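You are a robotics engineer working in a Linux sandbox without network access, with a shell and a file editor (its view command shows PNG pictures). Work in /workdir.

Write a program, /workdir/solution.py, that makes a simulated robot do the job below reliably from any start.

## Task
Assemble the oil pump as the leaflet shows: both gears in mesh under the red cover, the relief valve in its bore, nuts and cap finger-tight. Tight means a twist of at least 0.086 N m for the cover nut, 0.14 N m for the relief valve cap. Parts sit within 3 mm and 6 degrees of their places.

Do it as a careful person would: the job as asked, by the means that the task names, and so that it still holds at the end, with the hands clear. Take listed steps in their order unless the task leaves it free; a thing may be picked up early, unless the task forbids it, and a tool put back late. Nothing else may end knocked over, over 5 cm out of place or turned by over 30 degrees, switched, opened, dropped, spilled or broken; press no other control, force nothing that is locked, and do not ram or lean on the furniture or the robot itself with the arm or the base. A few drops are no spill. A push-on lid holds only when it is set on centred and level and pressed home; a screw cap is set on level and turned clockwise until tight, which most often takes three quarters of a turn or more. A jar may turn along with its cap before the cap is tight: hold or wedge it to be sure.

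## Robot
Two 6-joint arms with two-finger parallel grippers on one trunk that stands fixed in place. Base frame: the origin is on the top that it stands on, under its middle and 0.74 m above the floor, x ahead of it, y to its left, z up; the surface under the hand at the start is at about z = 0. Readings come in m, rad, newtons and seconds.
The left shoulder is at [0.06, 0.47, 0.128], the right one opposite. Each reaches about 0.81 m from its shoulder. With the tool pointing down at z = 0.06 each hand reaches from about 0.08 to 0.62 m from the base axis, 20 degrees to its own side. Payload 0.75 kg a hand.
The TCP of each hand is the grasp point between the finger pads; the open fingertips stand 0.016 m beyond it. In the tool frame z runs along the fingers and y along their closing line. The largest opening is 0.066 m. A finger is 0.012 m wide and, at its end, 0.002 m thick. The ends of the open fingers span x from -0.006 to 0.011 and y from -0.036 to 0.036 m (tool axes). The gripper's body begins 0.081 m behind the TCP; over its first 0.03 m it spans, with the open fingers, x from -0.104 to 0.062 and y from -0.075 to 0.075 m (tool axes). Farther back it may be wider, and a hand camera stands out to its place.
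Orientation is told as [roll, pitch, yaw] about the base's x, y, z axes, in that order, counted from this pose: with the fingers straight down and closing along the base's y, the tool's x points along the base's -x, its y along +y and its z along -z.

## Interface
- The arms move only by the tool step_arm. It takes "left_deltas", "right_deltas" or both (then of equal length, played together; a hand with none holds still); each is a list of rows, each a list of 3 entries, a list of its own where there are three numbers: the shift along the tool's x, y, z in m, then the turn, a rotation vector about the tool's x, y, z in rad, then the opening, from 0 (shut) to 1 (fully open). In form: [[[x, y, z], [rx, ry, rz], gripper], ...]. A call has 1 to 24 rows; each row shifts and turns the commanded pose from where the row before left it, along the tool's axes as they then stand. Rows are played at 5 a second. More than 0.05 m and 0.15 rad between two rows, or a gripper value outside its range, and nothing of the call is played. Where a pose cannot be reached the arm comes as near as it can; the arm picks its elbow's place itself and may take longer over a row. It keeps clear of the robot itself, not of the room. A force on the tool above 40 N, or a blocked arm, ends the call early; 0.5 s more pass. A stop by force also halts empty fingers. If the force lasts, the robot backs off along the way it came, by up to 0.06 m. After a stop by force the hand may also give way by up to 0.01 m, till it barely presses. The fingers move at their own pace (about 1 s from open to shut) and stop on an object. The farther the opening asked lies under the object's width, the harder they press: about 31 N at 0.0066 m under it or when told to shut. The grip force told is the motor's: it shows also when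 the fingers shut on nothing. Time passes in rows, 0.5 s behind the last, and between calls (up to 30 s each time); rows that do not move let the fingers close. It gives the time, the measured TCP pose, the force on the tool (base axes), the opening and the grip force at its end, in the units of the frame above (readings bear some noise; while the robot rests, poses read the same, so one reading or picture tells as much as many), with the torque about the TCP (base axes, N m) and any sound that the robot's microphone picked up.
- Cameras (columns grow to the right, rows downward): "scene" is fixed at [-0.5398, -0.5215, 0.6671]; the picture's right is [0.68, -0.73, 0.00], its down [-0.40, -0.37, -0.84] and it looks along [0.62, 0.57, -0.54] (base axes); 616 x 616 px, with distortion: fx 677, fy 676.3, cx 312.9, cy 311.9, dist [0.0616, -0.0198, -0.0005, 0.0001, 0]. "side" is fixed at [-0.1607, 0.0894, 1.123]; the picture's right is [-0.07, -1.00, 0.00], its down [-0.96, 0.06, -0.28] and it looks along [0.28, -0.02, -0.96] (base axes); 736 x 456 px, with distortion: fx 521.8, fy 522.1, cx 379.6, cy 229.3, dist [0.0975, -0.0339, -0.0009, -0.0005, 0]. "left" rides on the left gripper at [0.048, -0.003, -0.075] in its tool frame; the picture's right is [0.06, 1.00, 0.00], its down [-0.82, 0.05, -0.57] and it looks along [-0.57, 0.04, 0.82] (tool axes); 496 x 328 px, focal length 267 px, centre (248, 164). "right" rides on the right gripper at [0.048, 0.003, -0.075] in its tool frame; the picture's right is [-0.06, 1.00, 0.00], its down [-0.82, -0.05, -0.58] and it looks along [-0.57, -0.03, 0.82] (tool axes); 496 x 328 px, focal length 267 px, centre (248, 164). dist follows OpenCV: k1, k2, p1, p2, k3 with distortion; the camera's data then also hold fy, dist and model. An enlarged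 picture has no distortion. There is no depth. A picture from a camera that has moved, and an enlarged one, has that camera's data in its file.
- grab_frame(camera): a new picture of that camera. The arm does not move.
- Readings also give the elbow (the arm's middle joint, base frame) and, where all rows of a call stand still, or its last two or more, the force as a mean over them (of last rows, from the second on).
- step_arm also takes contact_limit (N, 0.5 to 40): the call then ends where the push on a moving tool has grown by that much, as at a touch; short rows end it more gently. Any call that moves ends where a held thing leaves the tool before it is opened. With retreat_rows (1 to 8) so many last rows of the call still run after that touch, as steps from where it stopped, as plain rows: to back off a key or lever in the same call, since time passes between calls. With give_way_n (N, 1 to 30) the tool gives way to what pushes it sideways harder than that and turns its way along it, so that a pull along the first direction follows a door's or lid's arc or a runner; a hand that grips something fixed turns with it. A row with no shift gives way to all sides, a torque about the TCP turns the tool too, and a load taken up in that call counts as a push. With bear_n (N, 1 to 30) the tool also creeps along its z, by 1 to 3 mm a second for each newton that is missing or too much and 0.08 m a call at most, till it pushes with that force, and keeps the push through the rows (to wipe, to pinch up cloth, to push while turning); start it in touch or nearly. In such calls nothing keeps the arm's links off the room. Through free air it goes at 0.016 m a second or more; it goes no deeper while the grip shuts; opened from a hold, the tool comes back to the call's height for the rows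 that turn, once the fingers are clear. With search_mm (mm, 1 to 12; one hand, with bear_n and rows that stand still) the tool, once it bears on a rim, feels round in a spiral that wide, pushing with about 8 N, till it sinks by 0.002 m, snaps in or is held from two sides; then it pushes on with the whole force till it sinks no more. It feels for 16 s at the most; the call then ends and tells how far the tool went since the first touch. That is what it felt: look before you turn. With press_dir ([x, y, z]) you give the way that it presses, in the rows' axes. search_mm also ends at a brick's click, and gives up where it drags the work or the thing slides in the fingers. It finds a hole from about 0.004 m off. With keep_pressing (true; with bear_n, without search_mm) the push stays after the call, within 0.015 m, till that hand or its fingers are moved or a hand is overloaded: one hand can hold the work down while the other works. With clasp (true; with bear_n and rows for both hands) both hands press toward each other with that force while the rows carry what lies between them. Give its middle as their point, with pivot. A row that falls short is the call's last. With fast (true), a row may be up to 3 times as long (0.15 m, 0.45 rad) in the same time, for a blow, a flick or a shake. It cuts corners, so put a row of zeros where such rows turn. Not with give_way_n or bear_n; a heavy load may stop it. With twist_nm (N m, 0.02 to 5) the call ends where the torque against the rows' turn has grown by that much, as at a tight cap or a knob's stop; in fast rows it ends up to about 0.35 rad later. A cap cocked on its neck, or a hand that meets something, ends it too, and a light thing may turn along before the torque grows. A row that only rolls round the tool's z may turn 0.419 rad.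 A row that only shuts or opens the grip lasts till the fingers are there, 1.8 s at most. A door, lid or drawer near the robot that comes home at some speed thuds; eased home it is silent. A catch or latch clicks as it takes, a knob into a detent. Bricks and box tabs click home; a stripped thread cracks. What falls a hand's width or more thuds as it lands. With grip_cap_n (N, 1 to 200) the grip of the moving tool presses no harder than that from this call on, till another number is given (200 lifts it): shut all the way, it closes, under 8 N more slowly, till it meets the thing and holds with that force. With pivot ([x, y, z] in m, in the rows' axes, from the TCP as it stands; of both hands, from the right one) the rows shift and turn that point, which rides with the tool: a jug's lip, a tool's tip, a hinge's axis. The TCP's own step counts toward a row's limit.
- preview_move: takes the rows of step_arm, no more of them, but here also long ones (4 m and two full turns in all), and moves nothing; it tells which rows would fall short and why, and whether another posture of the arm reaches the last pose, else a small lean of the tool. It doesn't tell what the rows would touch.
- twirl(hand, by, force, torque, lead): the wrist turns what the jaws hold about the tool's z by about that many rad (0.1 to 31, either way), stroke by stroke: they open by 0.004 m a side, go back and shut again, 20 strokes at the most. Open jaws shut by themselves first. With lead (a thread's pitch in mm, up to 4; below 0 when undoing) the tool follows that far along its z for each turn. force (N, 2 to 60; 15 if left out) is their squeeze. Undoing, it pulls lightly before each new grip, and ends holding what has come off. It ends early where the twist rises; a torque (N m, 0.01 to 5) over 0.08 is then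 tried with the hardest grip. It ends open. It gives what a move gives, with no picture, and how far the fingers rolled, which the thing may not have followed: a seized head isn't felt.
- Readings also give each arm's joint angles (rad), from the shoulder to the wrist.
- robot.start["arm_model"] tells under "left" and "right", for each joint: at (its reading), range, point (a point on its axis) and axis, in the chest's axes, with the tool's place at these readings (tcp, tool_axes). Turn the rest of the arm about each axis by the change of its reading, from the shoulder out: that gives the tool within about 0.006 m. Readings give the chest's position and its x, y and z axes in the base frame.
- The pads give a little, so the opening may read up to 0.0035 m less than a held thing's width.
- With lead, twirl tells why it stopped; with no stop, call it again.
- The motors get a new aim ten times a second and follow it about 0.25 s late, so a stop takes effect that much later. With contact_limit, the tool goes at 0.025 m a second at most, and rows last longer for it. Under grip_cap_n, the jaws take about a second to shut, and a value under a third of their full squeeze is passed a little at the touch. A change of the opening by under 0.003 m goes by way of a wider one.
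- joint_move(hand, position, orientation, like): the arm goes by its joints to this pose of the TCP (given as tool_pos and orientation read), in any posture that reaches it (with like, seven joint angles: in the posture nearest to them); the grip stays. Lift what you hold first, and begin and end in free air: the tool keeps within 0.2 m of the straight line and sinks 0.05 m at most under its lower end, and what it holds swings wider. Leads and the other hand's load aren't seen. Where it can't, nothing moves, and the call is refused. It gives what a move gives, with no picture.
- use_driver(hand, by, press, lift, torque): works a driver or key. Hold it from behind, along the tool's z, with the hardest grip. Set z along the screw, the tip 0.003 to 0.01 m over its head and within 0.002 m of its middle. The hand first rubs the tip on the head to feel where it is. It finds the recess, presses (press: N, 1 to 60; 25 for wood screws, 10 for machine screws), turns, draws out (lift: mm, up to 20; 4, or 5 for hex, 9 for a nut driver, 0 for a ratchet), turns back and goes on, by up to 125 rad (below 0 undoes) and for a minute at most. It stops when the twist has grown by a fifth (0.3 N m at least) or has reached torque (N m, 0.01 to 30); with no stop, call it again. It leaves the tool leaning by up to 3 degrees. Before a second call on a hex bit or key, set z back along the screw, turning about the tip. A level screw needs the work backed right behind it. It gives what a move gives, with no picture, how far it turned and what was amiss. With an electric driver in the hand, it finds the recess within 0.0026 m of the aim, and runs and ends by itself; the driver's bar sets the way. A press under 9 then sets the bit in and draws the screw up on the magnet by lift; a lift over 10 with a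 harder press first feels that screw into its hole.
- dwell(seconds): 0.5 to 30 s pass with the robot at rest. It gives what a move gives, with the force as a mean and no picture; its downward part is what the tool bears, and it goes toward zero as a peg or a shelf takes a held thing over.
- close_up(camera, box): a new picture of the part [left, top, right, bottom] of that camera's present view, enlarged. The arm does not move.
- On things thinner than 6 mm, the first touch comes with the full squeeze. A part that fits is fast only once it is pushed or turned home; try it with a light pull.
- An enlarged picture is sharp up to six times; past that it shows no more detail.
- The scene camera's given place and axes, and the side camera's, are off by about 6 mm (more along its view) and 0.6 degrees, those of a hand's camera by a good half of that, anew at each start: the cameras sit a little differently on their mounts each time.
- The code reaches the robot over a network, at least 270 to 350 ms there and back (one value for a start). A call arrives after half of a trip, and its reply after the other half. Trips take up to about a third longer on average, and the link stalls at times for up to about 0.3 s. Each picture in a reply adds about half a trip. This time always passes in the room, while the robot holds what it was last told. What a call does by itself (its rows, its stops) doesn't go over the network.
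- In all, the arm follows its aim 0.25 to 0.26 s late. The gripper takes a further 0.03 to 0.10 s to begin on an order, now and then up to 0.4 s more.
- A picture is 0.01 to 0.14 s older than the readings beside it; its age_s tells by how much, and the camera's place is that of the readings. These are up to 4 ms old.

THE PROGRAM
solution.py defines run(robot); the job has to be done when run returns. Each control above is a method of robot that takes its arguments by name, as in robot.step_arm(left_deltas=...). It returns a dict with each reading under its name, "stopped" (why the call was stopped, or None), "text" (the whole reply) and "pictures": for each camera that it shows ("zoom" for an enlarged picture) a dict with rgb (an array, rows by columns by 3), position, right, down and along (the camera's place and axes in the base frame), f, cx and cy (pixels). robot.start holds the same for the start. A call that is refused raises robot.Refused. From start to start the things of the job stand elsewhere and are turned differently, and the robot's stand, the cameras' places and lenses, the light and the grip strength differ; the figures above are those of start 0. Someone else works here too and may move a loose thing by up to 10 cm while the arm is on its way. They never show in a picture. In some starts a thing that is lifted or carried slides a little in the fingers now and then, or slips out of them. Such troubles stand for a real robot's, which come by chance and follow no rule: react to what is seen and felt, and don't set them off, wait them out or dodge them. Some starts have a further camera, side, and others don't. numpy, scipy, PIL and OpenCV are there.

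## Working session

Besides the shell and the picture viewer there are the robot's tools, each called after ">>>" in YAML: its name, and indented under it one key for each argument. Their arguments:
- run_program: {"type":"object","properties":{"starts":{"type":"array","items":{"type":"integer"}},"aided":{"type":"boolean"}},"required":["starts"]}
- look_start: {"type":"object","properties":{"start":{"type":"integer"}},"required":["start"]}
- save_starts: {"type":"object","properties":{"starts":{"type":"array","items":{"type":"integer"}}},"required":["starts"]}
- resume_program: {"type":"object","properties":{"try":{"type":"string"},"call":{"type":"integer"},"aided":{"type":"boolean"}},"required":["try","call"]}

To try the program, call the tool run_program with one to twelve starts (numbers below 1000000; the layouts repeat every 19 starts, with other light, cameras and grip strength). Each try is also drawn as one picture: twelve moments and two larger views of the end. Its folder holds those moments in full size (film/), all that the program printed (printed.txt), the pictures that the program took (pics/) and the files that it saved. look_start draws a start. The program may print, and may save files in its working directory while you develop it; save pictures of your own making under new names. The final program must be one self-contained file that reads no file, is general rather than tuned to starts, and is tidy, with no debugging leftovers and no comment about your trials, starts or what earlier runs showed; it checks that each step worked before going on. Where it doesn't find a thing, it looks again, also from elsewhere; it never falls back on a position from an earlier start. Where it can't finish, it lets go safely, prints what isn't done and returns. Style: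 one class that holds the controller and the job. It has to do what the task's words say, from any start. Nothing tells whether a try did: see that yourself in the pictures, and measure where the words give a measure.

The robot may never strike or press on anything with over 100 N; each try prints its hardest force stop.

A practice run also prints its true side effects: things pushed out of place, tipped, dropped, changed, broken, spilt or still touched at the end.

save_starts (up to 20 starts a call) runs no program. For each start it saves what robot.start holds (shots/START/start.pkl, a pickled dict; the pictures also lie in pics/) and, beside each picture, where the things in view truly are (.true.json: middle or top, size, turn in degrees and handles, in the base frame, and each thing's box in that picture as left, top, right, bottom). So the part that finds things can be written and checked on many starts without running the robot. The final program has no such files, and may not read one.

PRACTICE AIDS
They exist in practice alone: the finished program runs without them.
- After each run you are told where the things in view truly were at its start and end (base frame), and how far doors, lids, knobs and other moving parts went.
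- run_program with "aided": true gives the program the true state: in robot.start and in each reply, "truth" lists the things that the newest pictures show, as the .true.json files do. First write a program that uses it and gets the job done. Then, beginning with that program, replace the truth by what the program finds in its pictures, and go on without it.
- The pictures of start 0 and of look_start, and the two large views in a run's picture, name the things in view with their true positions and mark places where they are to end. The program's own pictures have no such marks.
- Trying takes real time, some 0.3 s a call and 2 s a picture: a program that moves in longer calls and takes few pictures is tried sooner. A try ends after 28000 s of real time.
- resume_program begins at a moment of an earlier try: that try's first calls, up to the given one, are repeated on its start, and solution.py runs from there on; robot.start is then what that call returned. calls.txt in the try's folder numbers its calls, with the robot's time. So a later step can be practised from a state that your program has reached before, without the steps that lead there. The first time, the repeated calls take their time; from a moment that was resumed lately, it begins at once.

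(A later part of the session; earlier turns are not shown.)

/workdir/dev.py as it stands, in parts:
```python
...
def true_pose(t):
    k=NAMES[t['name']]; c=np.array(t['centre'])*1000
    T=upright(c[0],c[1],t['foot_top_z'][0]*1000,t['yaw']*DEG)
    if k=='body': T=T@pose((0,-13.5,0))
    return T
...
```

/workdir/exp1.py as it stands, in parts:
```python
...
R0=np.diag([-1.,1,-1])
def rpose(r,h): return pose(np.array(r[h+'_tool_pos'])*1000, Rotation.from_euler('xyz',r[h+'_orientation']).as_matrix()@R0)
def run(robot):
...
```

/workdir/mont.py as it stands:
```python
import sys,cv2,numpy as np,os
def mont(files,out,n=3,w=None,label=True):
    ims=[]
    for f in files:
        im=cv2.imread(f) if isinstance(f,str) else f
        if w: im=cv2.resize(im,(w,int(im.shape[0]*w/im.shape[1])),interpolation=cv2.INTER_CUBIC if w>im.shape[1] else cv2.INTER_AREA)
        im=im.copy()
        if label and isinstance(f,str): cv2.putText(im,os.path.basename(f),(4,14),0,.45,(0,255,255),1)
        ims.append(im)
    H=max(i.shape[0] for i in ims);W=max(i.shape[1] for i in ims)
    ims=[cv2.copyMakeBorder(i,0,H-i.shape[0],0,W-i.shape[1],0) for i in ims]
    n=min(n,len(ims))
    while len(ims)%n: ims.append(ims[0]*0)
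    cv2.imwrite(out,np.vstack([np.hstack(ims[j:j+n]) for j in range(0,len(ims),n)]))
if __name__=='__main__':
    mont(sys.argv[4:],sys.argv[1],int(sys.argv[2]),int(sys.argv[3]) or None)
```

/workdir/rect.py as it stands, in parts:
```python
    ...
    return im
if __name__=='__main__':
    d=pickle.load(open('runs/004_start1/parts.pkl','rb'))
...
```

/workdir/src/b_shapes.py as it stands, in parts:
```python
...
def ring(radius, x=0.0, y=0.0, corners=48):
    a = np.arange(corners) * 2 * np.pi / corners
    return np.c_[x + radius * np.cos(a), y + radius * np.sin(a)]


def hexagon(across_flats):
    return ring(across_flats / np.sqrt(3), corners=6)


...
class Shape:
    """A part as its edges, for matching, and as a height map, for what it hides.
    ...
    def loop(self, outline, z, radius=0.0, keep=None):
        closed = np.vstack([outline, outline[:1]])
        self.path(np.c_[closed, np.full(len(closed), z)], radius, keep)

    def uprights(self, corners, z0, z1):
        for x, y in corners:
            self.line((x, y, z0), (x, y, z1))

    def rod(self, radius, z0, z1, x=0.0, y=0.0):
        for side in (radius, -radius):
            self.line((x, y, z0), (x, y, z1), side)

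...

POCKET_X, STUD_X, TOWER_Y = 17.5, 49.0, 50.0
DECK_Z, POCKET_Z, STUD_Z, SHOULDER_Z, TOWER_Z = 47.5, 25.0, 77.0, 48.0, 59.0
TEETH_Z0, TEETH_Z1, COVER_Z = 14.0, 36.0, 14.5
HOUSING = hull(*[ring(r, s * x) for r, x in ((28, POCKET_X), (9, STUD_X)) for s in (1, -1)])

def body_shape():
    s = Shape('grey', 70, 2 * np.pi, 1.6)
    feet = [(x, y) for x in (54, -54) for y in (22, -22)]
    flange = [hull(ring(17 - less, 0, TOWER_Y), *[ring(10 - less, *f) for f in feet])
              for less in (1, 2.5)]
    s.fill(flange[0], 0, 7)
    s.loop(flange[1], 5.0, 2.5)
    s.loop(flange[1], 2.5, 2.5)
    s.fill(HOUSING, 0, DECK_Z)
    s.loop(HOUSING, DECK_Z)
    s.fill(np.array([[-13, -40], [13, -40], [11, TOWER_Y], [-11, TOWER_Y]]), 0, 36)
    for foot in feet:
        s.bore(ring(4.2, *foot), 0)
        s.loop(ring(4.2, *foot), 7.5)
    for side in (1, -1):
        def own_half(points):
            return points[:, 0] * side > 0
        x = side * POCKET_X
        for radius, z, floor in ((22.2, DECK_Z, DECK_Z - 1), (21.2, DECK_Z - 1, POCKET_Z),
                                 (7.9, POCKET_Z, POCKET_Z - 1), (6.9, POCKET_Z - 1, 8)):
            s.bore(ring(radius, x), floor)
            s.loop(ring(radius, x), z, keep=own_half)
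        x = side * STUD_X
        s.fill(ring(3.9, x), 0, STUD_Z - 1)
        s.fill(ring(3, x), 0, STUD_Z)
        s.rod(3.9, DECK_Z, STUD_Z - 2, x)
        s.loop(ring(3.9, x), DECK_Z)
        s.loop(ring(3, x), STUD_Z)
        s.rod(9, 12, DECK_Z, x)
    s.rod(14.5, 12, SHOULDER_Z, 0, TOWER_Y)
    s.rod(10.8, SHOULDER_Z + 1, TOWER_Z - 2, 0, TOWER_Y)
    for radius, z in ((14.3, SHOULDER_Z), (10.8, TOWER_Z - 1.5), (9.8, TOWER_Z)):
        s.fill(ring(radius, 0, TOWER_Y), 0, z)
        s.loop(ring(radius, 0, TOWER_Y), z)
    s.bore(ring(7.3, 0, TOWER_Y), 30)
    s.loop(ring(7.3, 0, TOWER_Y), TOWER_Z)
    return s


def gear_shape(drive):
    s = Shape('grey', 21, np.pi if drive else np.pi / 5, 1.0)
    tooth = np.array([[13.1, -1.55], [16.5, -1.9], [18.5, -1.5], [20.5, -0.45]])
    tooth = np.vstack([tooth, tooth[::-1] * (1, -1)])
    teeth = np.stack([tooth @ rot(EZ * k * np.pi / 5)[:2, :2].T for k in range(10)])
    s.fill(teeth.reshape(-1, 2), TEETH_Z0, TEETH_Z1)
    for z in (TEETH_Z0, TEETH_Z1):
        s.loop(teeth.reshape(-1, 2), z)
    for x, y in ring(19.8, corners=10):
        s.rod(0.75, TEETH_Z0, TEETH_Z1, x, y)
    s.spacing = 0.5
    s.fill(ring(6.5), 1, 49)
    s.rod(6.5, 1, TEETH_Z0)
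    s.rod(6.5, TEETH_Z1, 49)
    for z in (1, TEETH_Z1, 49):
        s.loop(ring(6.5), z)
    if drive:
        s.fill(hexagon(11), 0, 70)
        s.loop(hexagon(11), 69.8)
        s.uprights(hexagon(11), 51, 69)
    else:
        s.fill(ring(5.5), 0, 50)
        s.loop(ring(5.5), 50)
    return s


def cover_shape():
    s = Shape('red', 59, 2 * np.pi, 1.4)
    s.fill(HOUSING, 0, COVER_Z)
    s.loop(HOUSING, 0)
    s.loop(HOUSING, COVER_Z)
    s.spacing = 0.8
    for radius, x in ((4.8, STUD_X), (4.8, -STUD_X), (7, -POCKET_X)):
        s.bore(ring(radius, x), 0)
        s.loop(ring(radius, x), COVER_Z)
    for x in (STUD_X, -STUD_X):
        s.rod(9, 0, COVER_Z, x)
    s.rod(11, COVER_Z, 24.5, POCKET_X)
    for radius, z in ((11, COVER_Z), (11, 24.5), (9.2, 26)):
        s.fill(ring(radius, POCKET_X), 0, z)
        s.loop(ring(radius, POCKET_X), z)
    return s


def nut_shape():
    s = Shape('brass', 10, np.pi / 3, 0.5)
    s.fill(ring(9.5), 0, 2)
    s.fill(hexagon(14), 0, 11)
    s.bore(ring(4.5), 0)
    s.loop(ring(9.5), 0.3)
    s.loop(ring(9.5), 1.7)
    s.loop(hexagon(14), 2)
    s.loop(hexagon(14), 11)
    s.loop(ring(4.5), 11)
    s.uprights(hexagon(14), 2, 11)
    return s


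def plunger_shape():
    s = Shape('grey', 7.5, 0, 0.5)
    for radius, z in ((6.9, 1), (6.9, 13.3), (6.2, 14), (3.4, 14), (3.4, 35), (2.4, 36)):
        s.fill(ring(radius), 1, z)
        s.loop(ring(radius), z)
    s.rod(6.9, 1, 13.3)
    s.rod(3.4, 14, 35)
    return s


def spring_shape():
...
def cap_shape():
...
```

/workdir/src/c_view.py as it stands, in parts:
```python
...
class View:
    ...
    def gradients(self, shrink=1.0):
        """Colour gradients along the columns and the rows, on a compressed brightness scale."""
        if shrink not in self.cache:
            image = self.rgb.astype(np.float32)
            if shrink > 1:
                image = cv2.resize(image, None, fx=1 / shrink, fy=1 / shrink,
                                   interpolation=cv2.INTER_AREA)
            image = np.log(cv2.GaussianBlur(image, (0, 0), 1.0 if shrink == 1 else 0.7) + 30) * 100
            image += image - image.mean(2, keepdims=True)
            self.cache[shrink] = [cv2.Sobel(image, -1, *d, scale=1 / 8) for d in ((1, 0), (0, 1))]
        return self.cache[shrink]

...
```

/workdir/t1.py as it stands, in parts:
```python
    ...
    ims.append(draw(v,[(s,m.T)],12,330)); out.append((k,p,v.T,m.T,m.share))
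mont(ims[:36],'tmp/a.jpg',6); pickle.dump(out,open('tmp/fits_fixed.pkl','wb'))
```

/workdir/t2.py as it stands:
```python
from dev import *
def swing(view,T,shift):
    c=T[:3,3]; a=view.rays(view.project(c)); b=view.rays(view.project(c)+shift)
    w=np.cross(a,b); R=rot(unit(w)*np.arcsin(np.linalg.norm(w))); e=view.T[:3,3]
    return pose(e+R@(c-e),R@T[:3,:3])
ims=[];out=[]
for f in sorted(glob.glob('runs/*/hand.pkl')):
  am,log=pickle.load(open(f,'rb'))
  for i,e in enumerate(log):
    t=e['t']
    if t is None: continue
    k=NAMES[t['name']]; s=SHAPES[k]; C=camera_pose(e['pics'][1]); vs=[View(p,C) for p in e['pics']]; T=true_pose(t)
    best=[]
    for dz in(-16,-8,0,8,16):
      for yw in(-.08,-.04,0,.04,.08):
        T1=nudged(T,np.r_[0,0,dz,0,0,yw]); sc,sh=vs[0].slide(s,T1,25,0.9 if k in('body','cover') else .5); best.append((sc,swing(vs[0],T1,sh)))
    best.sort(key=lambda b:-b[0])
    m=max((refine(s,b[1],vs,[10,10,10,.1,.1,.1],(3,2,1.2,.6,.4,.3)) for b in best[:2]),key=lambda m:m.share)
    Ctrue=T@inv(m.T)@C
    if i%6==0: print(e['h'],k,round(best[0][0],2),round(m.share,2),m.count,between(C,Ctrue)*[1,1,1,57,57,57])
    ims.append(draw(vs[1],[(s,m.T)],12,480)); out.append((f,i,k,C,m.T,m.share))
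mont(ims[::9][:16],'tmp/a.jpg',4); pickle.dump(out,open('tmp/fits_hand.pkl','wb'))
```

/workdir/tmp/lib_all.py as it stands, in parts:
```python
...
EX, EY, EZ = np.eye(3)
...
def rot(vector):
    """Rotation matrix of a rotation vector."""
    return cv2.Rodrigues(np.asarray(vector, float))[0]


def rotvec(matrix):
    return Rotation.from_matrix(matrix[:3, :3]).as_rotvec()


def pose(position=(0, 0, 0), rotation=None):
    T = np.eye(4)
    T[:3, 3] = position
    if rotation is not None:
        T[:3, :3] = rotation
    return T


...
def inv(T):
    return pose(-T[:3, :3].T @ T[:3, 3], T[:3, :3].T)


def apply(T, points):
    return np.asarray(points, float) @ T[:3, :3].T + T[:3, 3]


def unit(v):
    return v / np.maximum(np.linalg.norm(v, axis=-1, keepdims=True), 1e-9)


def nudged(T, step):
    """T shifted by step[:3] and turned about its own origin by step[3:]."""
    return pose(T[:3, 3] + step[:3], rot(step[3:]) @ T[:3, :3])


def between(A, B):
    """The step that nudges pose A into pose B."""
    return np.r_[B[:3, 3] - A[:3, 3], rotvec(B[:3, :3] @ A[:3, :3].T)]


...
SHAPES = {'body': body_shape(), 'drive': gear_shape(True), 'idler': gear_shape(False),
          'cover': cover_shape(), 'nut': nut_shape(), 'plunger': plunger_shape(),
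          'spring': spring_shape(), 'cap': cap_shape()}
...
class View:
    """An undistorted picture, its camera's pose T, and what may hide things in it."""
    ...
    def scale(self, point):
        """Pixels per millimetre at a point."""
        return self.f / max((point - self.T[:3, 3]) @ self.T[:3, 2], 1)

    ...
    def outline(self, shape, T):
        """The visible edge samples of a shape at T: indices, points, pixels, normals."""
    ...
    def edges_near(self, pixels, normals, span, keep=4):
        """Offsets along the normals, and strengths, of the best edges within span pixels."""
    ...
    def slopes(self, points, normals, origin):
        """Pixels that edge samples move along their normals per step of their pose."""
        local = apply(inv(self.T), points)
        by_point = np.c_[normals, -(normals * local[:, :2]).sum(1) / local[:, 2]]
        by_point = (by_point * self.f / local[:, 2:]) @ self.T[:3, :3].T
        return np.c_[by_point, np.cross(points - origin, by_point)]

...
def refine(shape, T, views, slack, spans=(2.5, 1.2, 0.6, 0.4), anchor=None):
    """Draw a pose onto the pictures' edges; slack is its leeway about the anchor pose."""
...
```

```bash
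cd /workdir; cat > t3.py <<'EOF'
from dev import *
import dev
op=Shape.path
def path(self,corners,radius=0.0,keep=None):
    n=len(self.edges); op(self,corners,radius,keep)
    self.__dict__.setdefault('groups',[]).append((n,len(self.edges),np.array(corners),radius))
Shape.path=path
SH={'body':body_shape(),'drive':gear_shape(True),'idler':gear_shape(False),'cover':cover_shape(),'nut':nut_shape(),'plunger':plunger_shape(),'spring':spring_shape(),'cap':cap_shape()}
logs={}
def data(kind):
    D=[]
    for k,p,C,T,sh in pickle.load(open('tmp/fits_fixed.pkl','rb')):
        if k==kind: D.append([[View(p,C)],T,[6,6,6,.01,.01,.02]])
    for f,i,k,C,T,sh in pickle.load(open('tmp/fits_hand.pkl','rb')):
        if f not in logs: logs[f]=pickle.load(open(f,'rb'))[1]
        if k==kind and sh>.6: D.append([[View(logs[f][i]['pics'][1],C)],T,[10,10,10,.1,.1,.1]])
    return D
for kind in sys.argv[1:]:
    s=SH[kind]; D=data(kind); G=s.groups; N=len(s.edges)
    # basis: per group displacement fields
    B=[];names=[]
    for gi,(a,b,c,r) in enumerate(G):
        vertical=abs(s.edges[a,5])>.9
        def add(nm,v):
            f=np.zeros((N,4)); f[a:b]=v; B.append(f); names.append((gi,nm))
        if vertical:
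            if r: add('r',[0,0,0,np.sign(r)])
            if not r or abs(r)<1: add('o',np.r_[unit(c[0]*[1,1,0]),0])
        else:
            add('r',np.c_[np.cross(s.edges[a:b,3:6],EZ),np.zeros(b-a)]); add('z',[0,0,1,0])
        if kind in('body','cover'): add('x',[1,0,0,0]); add('y',[0,1,0,0])
    B=np.array(B); tot=np.zeros(len(B))
    for span in(1.5,1.0,.7,.5,.4,.3,.3,.3):
        H=np.eye(len(B))*(10); g=-H@tot; shs=[]; hit=np.zeros(N); vis=np.zeros(N)
        for d in D:
            m=refine(s,d[1],d[0],d[2],(span,)); d[1]=T=m.T; shs.append(m.share); v=d[0][0]
            idx,P,px,n=v.outline(s,T); sc=v.scale(P.mean(0)); reach=max(span*sc,2.5)
            off,st=v.edges_near(px,n,reach); J=v.slopes(P,n,T[:3,3])
            w=st*np.exp(-.5*(off/(reach*.4))**2); w/=w.sum(1,keepdims=True)+.15; W=w.sum(1); y=(w*off).sum(1)/np.maximum(W,1e-9)
            hit[idx]+=((abs(off)<1.25)&(st>.15)).any(1); vis[idx]+=1
            Jl=J[:,:3]@T[:3,:3]; eye=apply(inv(T),v.T[:3,3]); ac=unit(np.cross(s.edges[idx,3:6],eye-s.edges[idx,:3]))
            K=np.einsum('bni,ni->nb',B[:,idx],np.c_[Jl,(Jl*ac).sum(1)])
            A=J.T@(J*W[:,None])+np.diag(1/np.square(d[2])); X=K.T@(J*W[:,None]); Ai=np.linalg.inv(A)
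            H+=K.T@(K*W[:,None])-X@Ai@X.T; g+=K.T@(W*y)-X@Ai@(J.T@(W*y))
        dx=np.linalg.solve(H,g); tot+=dx; u=np.einsum('b,bni->ni',dx,B); s.edges[:,:3]+=u[:,:3]; s.edges[:,6]+=u[:,3]
    print('==',kind,len(D),np.mean(shs)); small={}
    for gi,(a,b,c,r) in enumerate(G):
        v={nm:round(float(t),2) for (g_,nm),t in zip(names,tot) if g_==gi}; mid=(c.max(0)+c.min(0))/2
        if len(c)==2 and abs(r)<1: small.setdefault(abs(r),[]).append(list(v.values())+[hit[a:b].sum()/max(1,vis[a:b].sum())]); continue
        print('  ','rod ' if len(c)==2 else 'loop',mid.round(1),'R',round((c[:,1].max()-c[:,1].min())/2,2),r,' '.join(f'{k}{x:+.2f}' for k,x in v.items()),'hit %.2f'%(hit[a:b].sum()/max(1,vis[a:b].sum())))
    for r in small: print('   uprights',r,np.mean(small[r],0))
EOF
python3 t3.py body cover drive idler nut plunger spring cap
```

```text
== body 52 0.8394533477861632
   loop [ 0.  17.5  5. ] R 47.0 2.5 r+0.55 z-0.63 x-0.04 y-0.29 hit 0.89
   loop [ 0.  17.5  2.5] R 47.0 2.5 r+0.55 z+1.84 x-0.04 y-0.28 hit 0.89
   loop [ 0.   0.  47.5] R 28.0 0.0 r+0.53 z+0.25 x-0.01 y-0.03 hit 0.92
   loop [54.  22.   7.5] R 4.2 0.0 r+0.03 z-0.40 x+0.32 y+0.13 hit 0.80
   loop [ 54.  -22.    7.5] R 4.2 0.0 r+0.03 z-0.24 x+0.38 y-0.42 hit 0.69
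   loop [-54.   22.    7.5] R 4.2 0.0 r+0.03 z-0.57 x-0.48 y-0.04 hit 0.89
   loop [-54.  -22.    7.5] R 4.2 0.0 r+0.03 z-0.25 x-0.45 y-0.43 hit 0.79
   loop [17.5  0.  47.5] R 22.2 0.0 r+0.16 z+0.54 x+0.14 y-0.28 hit 0.79
   loop [17.5  0.  46.5] R 21.2 0.0 r+0.38 z-0.03 x+0.04 y+0.05 hit 0.75
   loop [17.5  0.  25. ] R 7.9 0.0 r-0.02 z+1.24 x+0.11 y-0.19 hit 0.71
   loop [17.5  0.  24. ] R 6.9 0.0 r-0.08 z-0.41 x+0.10 y-0.16 hit 0.97
   rod  [49.   0.  61.2] R 0.0 3.9 r-0.24 x+0.31 y-0.17 hit 0.99
   rod  [49.   0.  61.2] R 0.0 -3.9 r-0.02 x+0.28 y+0.01 hit 0.95
   loop [49.   0.  47.5] R 3.9 0.0 r-0.09 z+0.28 x+0.24 y-0.07 hit 0.95
   loop [49.  0. 77.] R 3.0 0.0 r+0.26 z-0.01 x+0.06 y+0.20 hit 0.64
   rod  [49.   0.  29.8] R 0.0 9 r+0.38 x+0.59 y+0.37 hit 0.64
   rod  [49.   0.  29.8] R 0.0 -9 r+0.94 x+0.42 y+0.02 hit 0.68
   loop [-17.5   0.   47.5] R 22.2 0.0 r+0.11 z+0.57 x+0.06 y-0.32 hit 0.74
   loop [-17.5   0.   46.5] R 21.2 0.0 r+0.39 z+0.12 x-0.01 y+0.07 hit 0.76
   loop [-17.5   0.   25. ] R 7.9 0.0 r-0.03 z+1.28 x+0.01 y-0.22 hit 0.73
   loop [-17.5   0.   24. ] R 6.9 0.0 r-0.04 z-0.26 x-0.03 y-0.19 hit 0.93
   rod  [-49.    0.   61.2] R 0.0 3.9 r+0.05 x-0.04 y-0.10 hit 0.93
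   rod  [-49.    0.   61.2] R 0.0 -3.9 r-0.07 x-0.12 y+0.02 hit 0.95
   loop [-49.    0.   47.5] R 3.9 0.0 r-0.19 z+0.26 x-0.30 y-0.10 hit 0.93
   loop [-49.   0.  77.] R 3.0 0.0 r+0.23 z-0.02 x-0.18 y+0.12 hit 0.69
   rod  [-49.    0.   29.8] R 0.0 9 r+0.79 x-0.40 y+0.02 hit 0.80
   rod  [-49.    0.   29.8] R 0.0 -9 r+0.64 x-0.56 y+0.11 hit 0.72
   rod  [ 0. 50. 30.] R 0.0 14.5 r+0.57 x-0.34 y+0.16 hit 0.84
   rod  [ 0. 50. 30.] R 0.0 -14.5 r+0.59 x+0.24 y+0.44 hit 0.79
   rod  [ 0. 50. 53.] R 0.0 10.8 r+0.25 x-0.15 y+0.06 hit 0.92
   rod  [ 0. 50. 53.] R 0.0 -10.8 r+0.21 x-0.02 y+0.29 hit 0.85
   loop [ 0. 50. 48.] R 14.3 0.0 r+0.48 z-0.86 x+0.01 y+0.12 hit 0.87
   loop [ 0.  50.  57.5] R 10.8 0.0 r-0.89 z-0.42 x-0.22 y+0.77 hit 0.73
   loop [ 0. 50. 59.] R 9.8 0.0 r+0.11 z-1.23 x+0.03 y+0.26 hit 0.89
   loop [ 0. 50. 59.] R 7.3 0.0 r-0.26 z-1.04 x+0.04 y+0.10 hit 0.97
== cover 12 0.91849407238404
   loop [0. 0. 0.] R 28.0 0.0 r+0.30 z+0.58 x+0.20 y-0.06 hit 0.96
   loop [ 0.   0.  14.5] R 28.0 0.0 r+0.31 z-0.11 x+0.00 y+0.01 hit 0.92
   loop [49.   0.  14.5] R 4.8 0.0 r-0.25 z-0.28 x+0.18 y+0.05 hit 1.00
   loop [-49.    0.   14.5] R 4.8 0.0 r-0.23 z-0.19 x-0.08 y-0.03 hit 0.98
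   loop [-17.5   0.   14.5] R 7.0 0.0 r-0.10 z-0.23 x-0.02 y-0.05 hit 1.00
   rod  [49.   0.   7.2] R 0.0 9 r+0.16 x+0.10 y+0.13 hit 0.90
   rod  [49.   0.   7.2] R 0.0 -9 r+0.22 x+0.16 y+0.06 hit 0.97
   rod  [-49.    0.    7.2] R 0.0 9 r+0.40 x-0.08 y-0.18 hit 0.96
   rod  [-49.    0.    7.2] R 0.0 -9 r+0.36 x-0.11 y-0.28 hit 0.42
   rod  [17.5  0.  19.5] R 0.0 11 r-0.14 x-0.23 y-0.19 hit 0.92
   rod  [17.5  0.  19.5] R 0.0 -11 r+0.06 x-0.05 y+0.13 hit 0.76
   loop [17.5  0.  14.5] R 11.0 0.0 r-0.10 z-0.17 x+0.00 y+0.17 hit 0.81
   loop [17.5  0.  24.5] R 11.0 0.0 r+0.09 z-0.06 x-0.02 y+0.07 hit 0.87
   loop [17.5  0.  26. ] R 9.2 0.0 r-0.17 z+0.46 x-0.04 y+0.17 hit 0.86
== drive 12 0.8196892066488425
   loop [ 0. -0. 14.] R 19.64 0.0 r+0.29 z+0.06 hit 0.63
   loop [ 0. -0. 36.] R 19.64 0.0 r+0.38 z-0.42 hit 0.85
   rod  [0.  0.  7.5] R 0.0 6.5 r+0.42 hit 0.17
   rod  [0.  0.  7.5] R 0.0 -6.5 r+0.12 hit 0.39
   rod  [ 0.   0.  42.5] R 0.0 6.5 r-0.07 hit 0.80
   rod  [ 0.   0.  42.5] R 0.0 -6.5 r-0.03 hit 0.76
   loop [0. 0. 1.] R 6.5 0.0 r-0.04 z-0.14 hit 0.65
   loop [ 0.  0. 36.] R 6.5 0.0 r-0.03 z-0.12 hit 0.85
   loop [ 0.  0. 49.] R 6.5 0.0 r+0.13 z+0.48 hit 0.90
   loop [ 0.   0.  69.8] R 5.5 0.0 r+0.04 z+0.13 hit 0.96
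   uprights 0.75 [-0.04  0.18  0.74]
   uprights 0.0 [0.05 0.87]
== idler 12 0.7935632641577887
   loop [ 0. -0. 14.] R 19.64 0.0 r+0.38 z+0.08 hit 0.62
   loop [ 0. -0. 36.] R 19.64 0.0 r+0.36 z-0.16 hit 0.83
   rod  [0.  0.  7.5] R 0.0 6.5 r+0.24 hit 0.93
   rod  [0.  0.  7.5] R 0.0 -6.5 r+0.05 hit 0.91
   rod  [ 0.   0.  42.5] R 0.0 6.5 r-0.04 hit 0.67
   rod  [ 0.   0.  42.5] R 0.0 -6.5 r-0.00 hit 0.72
   loop [0. 0. 1.] R 6.5 0.0 r-0.04 z-0.33 hit 0.90
   loop [ 0.  0. 36.] R 6.5 0.0 r-0.02 z+0.08 hit 0.79
   loop [ 0.  0. 49.] R 6.5 0.0 r-0.04 z-0.21 hit 0.85
   loop [ 0.  0. 50.] R 5.5 0.0 r-0.10 z+0.53 hit 0.85
   uprights 0.75 [-0.15  0.32  0.78]
== nut 24 0.8952028211328185
   loop [0.  0.  0.3] R 9.5 0.0 r+0.00 z+0.17 hit 0.97
   loop [0.  0.  1.7] R 9.5 0.0 r+0.10 z-0.26 hit 0.96
   loop [0. 0. 2.] R 7.0 0.0 r-0.01 z+0.41 hit 0.85
   loop [ 0.  0. 11.] R 7.0 0.0 r-0.03 z-0.21 hit 0.93
   loop [ 0.  0. 11.] R 4.5 0.0 r-0.13 z-0.12 hit 0.99
   uprights 0.0 [-0.03  0.65]
== plunger 16 0.8879433752401784
   loop [0. 0. 1.] R 6.9 0.0 r-0.09 z+0.14 hit 0.90
   loop [ 0.   0.  13.3] R 6.9 0.0 r-0.03 z+0.29 hit 0.96
   loop [ 0.  0. 14.] R 6.2 0.0 r+0.68 z-0.40 hit 0.96
   loop [ 0.  0. 14.] R 3.4 0.0 r-0.18 z-0.07 hit 0.75
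   loop [ 0.  0. 35.] R 3.4 0.0 r-0.12 z-0.27 hit 0.85
   loop [ 0.  0. 36.] R 2.4 0.0 r-0.09 z+0.31 hit 0.75
   rod  [0.  0.  7.2] R 0.0 6.9 r-0.05 hit 0.87
   rod  [0.  0.  7.2] R 0.0 -6.9 r-0.01 hit 0.91
   rod  [ 0.   0.  24.5] R 0.0 3.4 r-0.22 hit 0.85
   rod  [ 0.   0.  24.5] R 0.0 -3.4 r-0.14 hit 0.82
== spring 12 0.900139586346505
   loop [ 0.   0.  27.2] R 5.2 0.8 r-0.18 z-0.03 hit 0.81
   loop [ 0.   0.  27.2] R 5.2 -0.8 r+0.02 z-0.06 hit 0.91
   loop [0.  0.  0.8] R 5.2 0.8 r+0.09 z+0.09 hit 0.86
   rod  [ 0.  0. 14.] R 0.0 5.9 r+0.07 hit 0.98
   rod  [ 0.  0. 14.] R 0.0 -5.9 r+0.01 hit 0.96
== cap 12 0.8903146442919457
   loop [0. 0. 0.] R 13.5 0.0 r-0.11 z-0.08 hit 0.96
   loop [ 0.  0. 22.] R 13.5 0.0 r-0.18 z+0.07 hit 0.94
   rod  [ 0.   0.  26.5] R 0.0 11.5 r+0.27 hit 0.84
   rod  [ 0.   0.  26.5] R 0.0 -11.5 r+0.25 hit 0.86
   loop [ 0.  0. 31.] R 11.5 0.0 r+0.12 z-0.07 hit 0.90
   loop [ 0.  0. 34.] R 8.5 0.0 r+0.06 z+0.09 hit 0.88
   uprights 0.0 [0.04 0.81]
```

```bash
cd /workdir; cat > ed.py <<'EOF'
def sub(path,*pairs):
    path='/workdir/src/'+path if '/' not in path else path
    s=open(path).read()
    for a,b in zip(pairs[::2],pairs[1::2]):
        if a not in s: print('MISSING in',path,':',a[:70]); continue
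        s=s.replace(a,b)
    open(path,'w').write(s)
EOF
python3 - <<'EOF'
from ed import sub
sub('c_view.py','''            image = np.log(cv2.GaussianBlur(image, (0, 0), 1.0 if shrink == 1 else 0.7) + 30) * 100
            image += image - image.mean(2, keepdims=True)
            self.cache[shrink] = [cv2.Sobel(image, -1, *d, scale=1 / 8) for d in ((1, 0), (0, 1))]
''','''            image = cv2.GaussianBlur(image, (0, 0), 0.9 if shrink == 1 else 0.7)
            grey = image.mean(2)
            gain = 12.5 / (cv2.GaussianBlur(grey, (0, 0), 8)[..., None] + 30)
            image += image - grey[..., None]
            self.cache[shrink] = [cv2.Sobel(image, -1, *d) * gain for d in ((1, 0), (0, 1))]
''','on a compressed brightness scale','relative to the brightness nearby')
sub('b_shapes.py','47.5, 25.0, 77.0, 48.0, 59.0','48.0, 26.0, 77.0, 47.0, 58.0','14.0, 36.0, 14.5','14.0, 35.7, 14.0','17.5, 49.0, 50.0','17.5, 49.15, 50.1','(28, POCKET_X)','(28.3, POCKET_X)',
'(22.2, DECK_Z, DECK_Z - 1), (21.2, DECK_Z - 1, POCKET_Z)','(22.4, DECK_Z, DECK_Z - 1.5), (21.4, DECK_Z - 1.5, POCKET_Z)',
'(7.9, POCKET_Z, POCKET_Z - 1), (6.9, POCKET_Z - 1, 8)','(7.9, POCKET_Z, POCKET_Z - 2), (6.9, POCKET_Z - 2, 8)',
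'(54, -54) for y in (22, -22)','(54.2, -54.2) for y in (22.2, -22.2)','''    s.loop(flange[1], 5.0, 2.5)
    s.loop(flange[1], 2.5, 2.5)
''','''    s.loop(flange[1], 4.5, 2.7)
''','ring(4.2, *foot), 7.5','ring(4.3, *foot), 7.2','s.rod(9, 12, DECK_Z, x)','s.rod(9.8, 12, DECK_Z - 3, x)','s.rod(14.5, 12, SHOULDER_Z,','s.rod(15.1, 12, SHOULDER_Z - 3,','10.8','11','(14.3, SHOULDER_Z)','(14.6, SHOULDER_Z)',
'(4.8, STUD_X), (4.8, -STUD_X)','(4.7, STUD_X), (4.7, -STUD_X)','24.5','24','(9.2, 26)','(9, 26)',
'[[13.1, -1.55], [16.5, -1.9], [18.5, -1.5], [20.5, -0.45]]','[[13.1, -1.8], [16.5, -2.3], [18.5, -1.8], [20.6, -0.6]]','ring(19.8,','ring(20,','s.rod(0.75','s.rod(0.7',
'(6.9, 13.3), (6.2, 14), (3.4, 14), (3.4, 35), (2.4, 36)','(6.9, 13.3), (6.4, 14), (3.25, 14), (3.25, 34.7), (2.25, 36)','s.rod(3.4','s.rod(3.25','11.5','11.7')
EOF
python3 t2.py >/dev/null; python3 t3.py body cover drive idler nut plunger spring cap | awk '/^==/{print;next} {big=0; for(i=1;i<=NF;i++) if($i ~ /^[rzxy][+-]/){v=substr($i,3)+0; if(v>0.15) big=1}; if(big||/upr/) print}'
```

```text
== body 52 0.8507864826471155
   loop [ 0.  17.4  4.5] R 47.15 2.7 r-0.10 z-0.02 x-0.01 y-0.18 hit 0.90
   loop [54.2 22.2  7.2] R 4.3 0.0 r+0.14 z+0.25 x-0.03 y+0.01 hit 0.85
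   loop [ 54.2 -22.2   7.2] R 4.3 0.0 r+0.05 z+0.26 x+0.05 y-0.04 hit 0.80
   loop [-54.2 -22.2   7.2] R 4.3 0.0 r+0.11 z+0.24 x-0.09 y+0.00 hit 0.85
   loop [17.5  0.  48. ] R 22.4 0.0 r-0.08 z+0.12 x+0.04 y-0.16 hit 0.81
   loop [17.5  0.  24. ] R 6.9 0.0 r+0.08 z-0.51 x+0.06 y-0.06 hit 0.92
   loop [49.2  0.  48. ] R 3.9 0.0 r-0.07 z-0.23 x-0.09 y-0.04 hit 0.95
   loop [49.2  0.  77. ] R 3.0 0.0 r+0.28 z+0.14 x-0.35 y+0.22 hit 0.66
   rod  [49.2  0.  28.5] R 0.0 9.8 r-0.35 x+0.29 y+0.55 hit 0.63
   rod  [49.2  0.  28.5] R 0.0 -9.8 r+0.18 x+0.06 y-0.01 hit 0.75
   loop [-17.5   0.   48. ] R 22.4 0.0 r-0.11 z+0.11 x+0.07 y-0.17 hit 0.80
   loop [-17.5   0.   46.5] R 21.4 0.0 r+0.19 z+0.09 x+0.02 y+0.12 hit 0.75
   loop [-17.5   0.   24. ] R 6.9 0.0 r+0.09 z-0.33 x+0.05 y-0.10 hit 0.90
   rod  [-49.2   0.   61.5] R 0.0 -3.9 r+0.01 x+0.24 y+0.06 hit 0.98
   loop [-49.2   0.   77. ] R 3.0 0.0 r+0.21 z+0.03 x+0.13 y+0.19 hit 0.68
   rod  [-49.2   0.   28.5] R 0.0 -9.8 r-0.25 x-0.43 y+0.37 hit 0.70
   rod  [ 0.  50.1 28. ] R 0.0 15.1 r-0.11 x-0.24 y-0.07 hit 0.85
   rod  [ 0.  50.1 28. ] R 0.0 -15.1 r-0.01 x+0.23 y+0.17 hit 0.78
   loop [ 0.  50.1 47. ] R 14.6 0.0 r+0.05 z+0.35 x-0.01 y-0.10 hit 0.91
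   loop [ 0.  50.1 56.5] R 11.0 0.0 r-0.08 z-0.46 x-0.01 y-0.08 hit 0.65
== cover 12 0.9353436062462374
   loop [0. 0. 0.] R 28.3 0.0 r-0.26 z+0.15 x+0.10 y+0.00 hit 0.99
   loop [49.2  0.  14. ] R 4.7 0.0 r-0.06 z-0.12 x-0.18 y+0.05 hit 1.00
   loop [-49.2   0.   14. ] R 4.7 0.0 r-0.06 z-0.07 x+0.32 y-0.07 hit 1.00
   rod  [-49.2   0.    7. ] R 0.0 9 r+0.04 x+0.07 y-0.23 hit 1.00
   loop [17.5  0.  14. ] R 11.0 0.0 r-0.17 z-0.10 x-0.04 y+0.14 hit 0.83
   loop [17.5  0.  26. ] R 9.0 0.0 r-0.02 z+0.09 x-0.06 y+0.16 hit 0.89
== drive 12 0.8302379974049039
   loop [ 0. -0. 14.] R 19.78 0.0 r-0.09 z+0.19 hit 0.65
   loop [ 0.  -0.  35.7] R 19.78 0.0 r-0.03 z-0.22 hit 0.86
   rod  [0.  0.  7.5] R 0.0 6.5 r+0.37 hit 0.17
   loop [0. 0. 1.] R 6.5 0.0 r-0.19 z+0.15 hit 0.72
   loop [ 0.  0. 49.] R 6.5 0.0 r+0.01 z+0.19 hit 0.92
   loop [ 0.   0.  69.8] R 5.5 0.0 r-0.07 z-0.39 hit 0.97
   uprights 0.7 [-0.28  0.03  0.58]
   uprights 0.0 [-0.03  0.86]
== idler 12 0.8244220585557059
   loop [0. 0. 1.] R 6.5 0.0 r-0.20 z+0.00 hit 0.93
   loop [ 0.   0.  35.7] R 6.5 0.0 r-0.09 z+0.22 hit 0.82
   loop [ 0.  0. 49.] R 6.5 0.0 r-0.15 z-0.57 hit 0.86
   loop [ 0.  0. 50.] R 5.5 0.0 r-0.19 z+0.12 hit 0.86
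   uprights 0.7 [-0.27  0.03  0.72]
== nut 24 0.899537793706407
   loop [0.  0.  0.3] R 9.5 0.0 r-0.16 z+0.16 hit 0.96
   loop [0. 0. 2.] R 7.0 0.0 r-0.11 z+0.20 hit 0.79
   loop [ 0.  0. 11.] R 7.0 0.0 r-0.07 z-0.17 hit 0.94
   uprights 0.0 [-0.03  0.67]
== plunger 16 0.8865099348068692
   loop [0. 0. 1.] R 6.9 0.0 r-0.10 z+0.20 hit 0.90
   loop [ 0.   0.  13.3] R 6.9 0.0 r-0.08 z+0.27 hit 0.95
   loop [ 0.  0. 14.] R 6.4 0.0 r+0.42 z-0.42 hit 0.96
== spring 12 0.9122118960200534
   loop [ 0.   0.  27.2] R 5.2 0.8 r-0.21 z-0.17 hit 0.87
   loop [0.  0.  0.8] R 5.2 0.8 r+0.05 z+0.29 hit 0.85
== cap 12 0.896480709850706
   uprights 0.0 [0.11 0.82]
```

```bash
cd /workdir; cat > t4.py <<'EOF'
from dev import *
R0=np.diag([-1.,1,-1])
def rpose(r,h): return pose(np.array(r[h+'_tool_pos'])*1000, Rotation.from_euler('xyz',r[h+'_orientation']).as_matrix()@R0)
J=[0,1,3,4,5,6]
class Chain:
    def __init__(s,m,chest):
        s.at=np.array(m['at'])[J]; s.p=(np.array(m['point'])[J]+chest)*1000; s.a=unit(np.array(m['axis'])[J])
        s.T=pose((np.array(m['tcp'])+chest)*1000,rot(rotvec(np.array(m['tool_axes']).T)))
    def fk(s,q,full=False):
        T=np.eye(4); P=[];A=[]
        for p,a,d in zip(s.p,s.a,q-s.at):
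            P.append(apply(T,p));A.append(T[:3,:3]@a)
            R=rot(a*d); T=T@pose(p-R@p,R)
        return (T@s.T,np.array(P),np.array(A)) if full else T@s.T
    def grav(s,q):
        T,P,A=s.fk(q,True)
        pts=[(P[1]+P[2])/2,P[2],P[3],P[4],(P[5]*2+T[:3,3])/3]; ms=[.4,.4,.4,.3,.7]; first=[1,1,2,3,5]
        return np.array([sum(m*np.cross(p-P[j],-EZ*9.81e-3)@A[j] for p,m,f in zip(pts,ms,first) if f>=j) for j in range(6)])
fits=pickle.load(open('tmp/fits_hand.pkl','rb'))
K=np.array([1,1,1,57.3,57.3,57.3])
if __name__=='__main__':
 for f in sorted(set(x[0] for x in fits)):
  am,log=pickle.load(open(f,'rb'))
  for h in('right','left'):
    ch=Chain(am[h],np.array([0,0,.128]))
    E=[(log[i],k,C,T) for g,i,k,C,T,sh in fits if g==f and log[i]['h']==h]
    Q=[np.array(e['r'][h+'_joint angles'])[J] for e,*_ in E]
    d=np.array([between(ch.fk(q),rpose(e['r'],h)) for q,(e,*_) in zip(Q,E)])*K
    Ms=[inv(rpose(e['r'],h))@C for e,k,C,T in E]; dm=np.array([between(Ms[0],M) for M in Ms]); M=nudged(Ms[0],dm.mean(0))
    print('==',f,h,'fk-read',d.mean(0),d.std(0),'\n mount',M[:3,3],(dm*K).std(0))
    Q=[least_squares(lambda q:between(ch.fk(q)@M,C)*[1,1,1,500,500,500],q).x for q,(e,k,C,T) in zip(Q,E)]
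    objs=sorted(set((k,tuple(e['t']['centre'])) for e,k,_,_ in E)); G=[ch.grav(q) for q in Q]
    def res(x,raw=False,gs=1):
        out=[]
        for q,g,(e,k,C,T) in zip(Q,G,E):
            o=objs.index((k,tuple(e['t']['centre']))); a=x[18+3*o:21+3*o]
            W=nudged(true_pose(e['t']),np.r_[a[:2],0,0,0,a[2]])
            r=between(W,ch.fk(q+x[:6]+x[12:18]*g)@nudged(M,x[6:12])@inv(C)@T)*K
            if k in('plunger','spring'): r[5]=0
            out.append(r if raw else r/([.5,.5,.5,.2,.2,.2] if k=='body' else [1,1,1,1,1,1]))
        if raw: return np.array(out)
        return np.r_[np.ravel(out),x[:6]/.04,x[6:9]/3,x[9:12]/.007,x[12:18]/.02/gs,(x[18:].reshape(-1,3)/[.4,.4,.006]).ravel()]
    for gs in(1e-3,1):
        x=least_squares(res,np.zeros(18+3*len(objs)),kwargs=dict(gs=gs),loss='soft_l1',x_scale='jac').x; r=res(x,True); b=np.array([k=='body' for _,k,_,_ in E])
        print(' off',x[:6]*57.3,'mount',x[6:12]*K,'grav',x[12:18]*57.3,'\n   rms body',r[b].std(0) if b.any() else '','others',np.sqrt((r[~b]**2).mean(0)))
    for k in SHAPES:
        b=np.array([kk==k for _,kk,_,_ in E])
        if b.any() and k!='body': print('     ',k,r[b].mean(0),r[b].std(0))
EOF
python3 t4.py
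```

```text
== runs/005_start0/hand.pkl right fk-read [-0.08  0.03 -0.13 -0.01  0.02  0.01] [0.29 0.24 0.25 0.07 0.05 0.07] 
 mount [ 48.38   2.93 -74.04] [0.26 0.43 0.26 0.04 0.05 0.04]
 off [ 1.02  0.76 -0.67 -4.87  1.01 -2.55] mount [-0.9  -2.39 -1.26  0.    0.22 -0.02] grav [ 0. -0.  0. -0.  0.  0.] 
   rms body [0.24 0.4  0.64 0.12 0.13 0.11] others [0.62 0.7  1.63 0.56 0.4  0.39]
 off [ 1.    1.8  -0.94 -4.87  0.94 -2.61] mount [-0.68 -2.36 -2.91 -0.01  0.13 -0.03] grav [ 0.   -0.12  0.03 -0.57  0.1   0.  ] 
   rms body [0.19 0.18 0.33 0.15 0.2  0.08] others [0.68 0.6  1.7  0.53 0.4  0.39]
      nut [ 0.3  -0.5  -0.93  0.13  0.02 -0.15] [0.52 0.64 0.48 0.2  0.18 0.49]
      plunger [-0.21 -0.24  3.31  0.79  0.23  0.  ] [0.7  0.12 0.71 0.05 0.31 0.  ]
      spring [ 0.28 -0.03  0.33  0.44 -0.08  0.  ] [0.28 0.19 0.74 0.24 0.59 0.  ]
      cap [-0.84  0.59 -0.25 -0.6  -0.33 -0.05] [0.4  0.21 0.25 0.29 0.37 0.46]
== runs/005_start0/hand.pkl left fk-read [-0.06 -0.02  0.07 -0.01 -0.01 -0.01] [0.24 0.23 0.3  0.07 0.04 0.06] 
 mount [ 47.72  -2.64 -74.36] [0.3  0.34 0.29 0.04 0.04 0.05]
 off [-0.31 -0.32  0.26  3.06 -1.42 -0.88] mount [ 2.8  -2.45 -6.16  0.12 -0.1   0.05] grav [-0.  0. -0.  0. -0. -0.] 
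   rms body [0.23 0.34 0.25 0.1  0.14 0.11] others [0.81 0.55 2.1  0.24 0.3  0.3 ]
 off [-0.32 -1.68  1.1   3.08 -1.33 -0.69] mount [ 2.44 -2.33 -3.56  0.16 -0.02  0.05] grav [ 0.    0.12 -0.16  0.75  0.17 -0.  ] 
   rms body [0.22 0.19 0.31 0.13 0.09 0.1 ] others [0.8  0.35 1.78 0.36 0.3  0.23]
      drive [ 0.78  0.2  -0.5  -0.18  0.14 -0.36] [0.14 0.09 0.23 0.15 0.19 0.02]
      idler [ 0.91 -0.47 -1.42 -0.62  0.02  0.22] [0.46 0.33 0.24 0.14 0.12 0.04]
      cover [ 0.65 -0.12  0.53 -0.04  0.1  -0.16] [0.15 0.12 0.09 0.07 0.17 0.08]
      plunger [-0.23  0.12  2.46  0.13 -0.02  0.  ] [0.62 0.28 1.98 0.16 0.49 0.  ]
== runs/005_start2/hand.pkl right fk-read [-0.09 -0.05 -0.04 -0.01  0.   -0.01] [0.27 0.29 0.27 0.06 0.06 0.05] 
 mount [ 47.93   2.51 -74.25] [0.43 0.27 0.23 0.05 0.06 0.04]
 off [ 0.48  0.2  -0.81 -1.14  1.17 -0.39] mount [ 1.16  2.76  1.77 -0.31  0.39 -0.04] grav [ 0. -0. -0.  0.  0.  0.] 
   rms body  others [0.31 0.27 1.19 0.5  0.43 0.38]
 off [ 0.47  1.39 -0.63 -1.17  1.34 -0.42] mount [ 1.91  2.92  0.34 -0.33  0.12 -0.04] grav [ 0.   -0.13 -0.15 -0.02  0.13  0.  ] 
   rms body  others [0.32 0.25 1.04 0.36 0.38 0.38]
      drive [-0.17 -0.23 -0.01 -0.25  0.22 -0.33] [0.11 0.14 0.17 0.03 0.06 0.07]
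      nut [-0.13 -0.15 -0.59  0.17 -0.2   0.03] [0.29 0.16 0.24 0.14 0.22 0.28]
      plunger [ 0.02 -0.05  1.78  0.23 -0.06  0.  ] [0.15 0.26 0.7  0.31 0.15 0.  ]
      spring [ 0.31  0.02  0.88  0.55 -0.2   0.  ] [0.38 0.13 1.05 0.2  0.57 0.  ]
      cap [ 0.3   0.28 -0.28 -0.27  0.31  0.47] [0.16 0.16 0.16 0.26 0.38 0.6 ]
== runs/005_start2/hand.pkl left fk-read [-0.01 -0.08 -0.    0.02 -0.    0.01] [0.27 0.19 0.36 0.06 0.05 0.06] 
 mount [ 47.95  -2.6  -74.37] [0.32 0.33 0.27 0.05 0.05 0.11]
 off [-0.71  0.03 -0.39 -0.27  1.88 -1.71] mount [ 1.74 -0.9  -2.68  0.16  0.2   0.05] grav [ 0. -0.  0.  0. -0.  0.] 
   rms body [0.21 0.29 0.28 0.16 0.07 0.06] others [0.56 0.31 0.52 0.26 0.3  0.51]
 off [-0.7   0.47 -0.55 -0.29  1.74 -1.73] mount [ 1.77 -0.89 -3.97  0.16  0.19  0.05] grav [-0.   -0.04  0.05 -0.25 -0.4   0.  ] 
   rms body [0.23 0.24 0.21 0.16 0.07 0.06] others [0.56 0.35 0.52 0.23 0.31 0.49]
      idler [-0.74  0.18  0.58 -0.09  0.18  0.19] [0.21 0.23 0.32 0.21 0.08 0.06]
      cover [-0.15 -0.25 -0.27  0.2   0.23  0.67] [0.14 0.31 0.14 0.12 0.32 0.08]
```

```bash
cd /workdir; python3 - <<'EOF'
from ed import sub
sub('b_shapes.py','17.5, 49.15, 50.1','17.5, 49.0, 50.0','(28.3, POCKET_X)','(28.25, POCKET_X)','ring(4.3, *foot), 7.2','ring(4.4, *foot), 7.4','ring(3, x)','ring(3.2, x)','(22.4, DECK_Z,','(22.3, DECK_Z,','(21.4, DECK','(21.5, DECK',
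'(7.9, POCKET_Z, POCKET_Z - 2), (6.9, POCKET_Z - 2, 8)','(7.9, POCKET_Z, POCKET_Z - 2), (7.0, POCKET_Z - 2.3, 8)','77.0, 47.0, 58.0','77.0, 47.3, 58.0','(11, TOWER_Z - 1.5)','(11, TOWER_Z - 2)','s.rod(0.7,','s.rod(0.5,','14.0, 35.7, 14.0','14.1, 35.6, 14.0',
'(6.9, 1), (6.9, 13.3), (6.4, 14),','(6.8, 1.2), (6.8, 13.6),','s.rod(6.9, 1, 13.3)','s.rod(6.8, 1, 13.3)','3.25','3.2','s.loop(ring(9.5), 0.3)','s.loop(ring(9.4), 0.4)','s.loop(hexagon(14), 2)','s.loop(hexagon(13.9), 2.1)','s.loop(hexagon(14), 11)','s.loop(hexagon(13.9), 10.85)','s.loop(hexagon(11), 69.8)','s.loop(hexagon(10.9), 69.5)')
from dev import *
am,log=pickle.load(open('runs/005_start0/hand.pkl','rb'))
ims=[]
for e in log:
    if e['t'] is None and e['h']=='right':
        g=e['r']['right_finger_gap']; print(g,e['pics'][0]['f'],e['pics'][0]['cx'],e['pics'][0]['cy'])
        im=(255*(e['pics'][0]['rgb'][:,:,::-1]/160.).clip(0,1)**.7).astype('u1'); ims.append(cv2.resize(im,None,fx=2,fy=2,interpolation=cv2.INTER_CUBIC))
mont([ims[0],ims[1],ims[3],ims[4]],'tmp/a.jpg',2)
EOF
```

```text
0.0659 267.1 248.0 164.0
0.046 267.1 248.0 164.0
0.026 267.1 248.0 164.0
0.013 267.1 248.0 164.0
0.0 267.1 248.0 164.0
```

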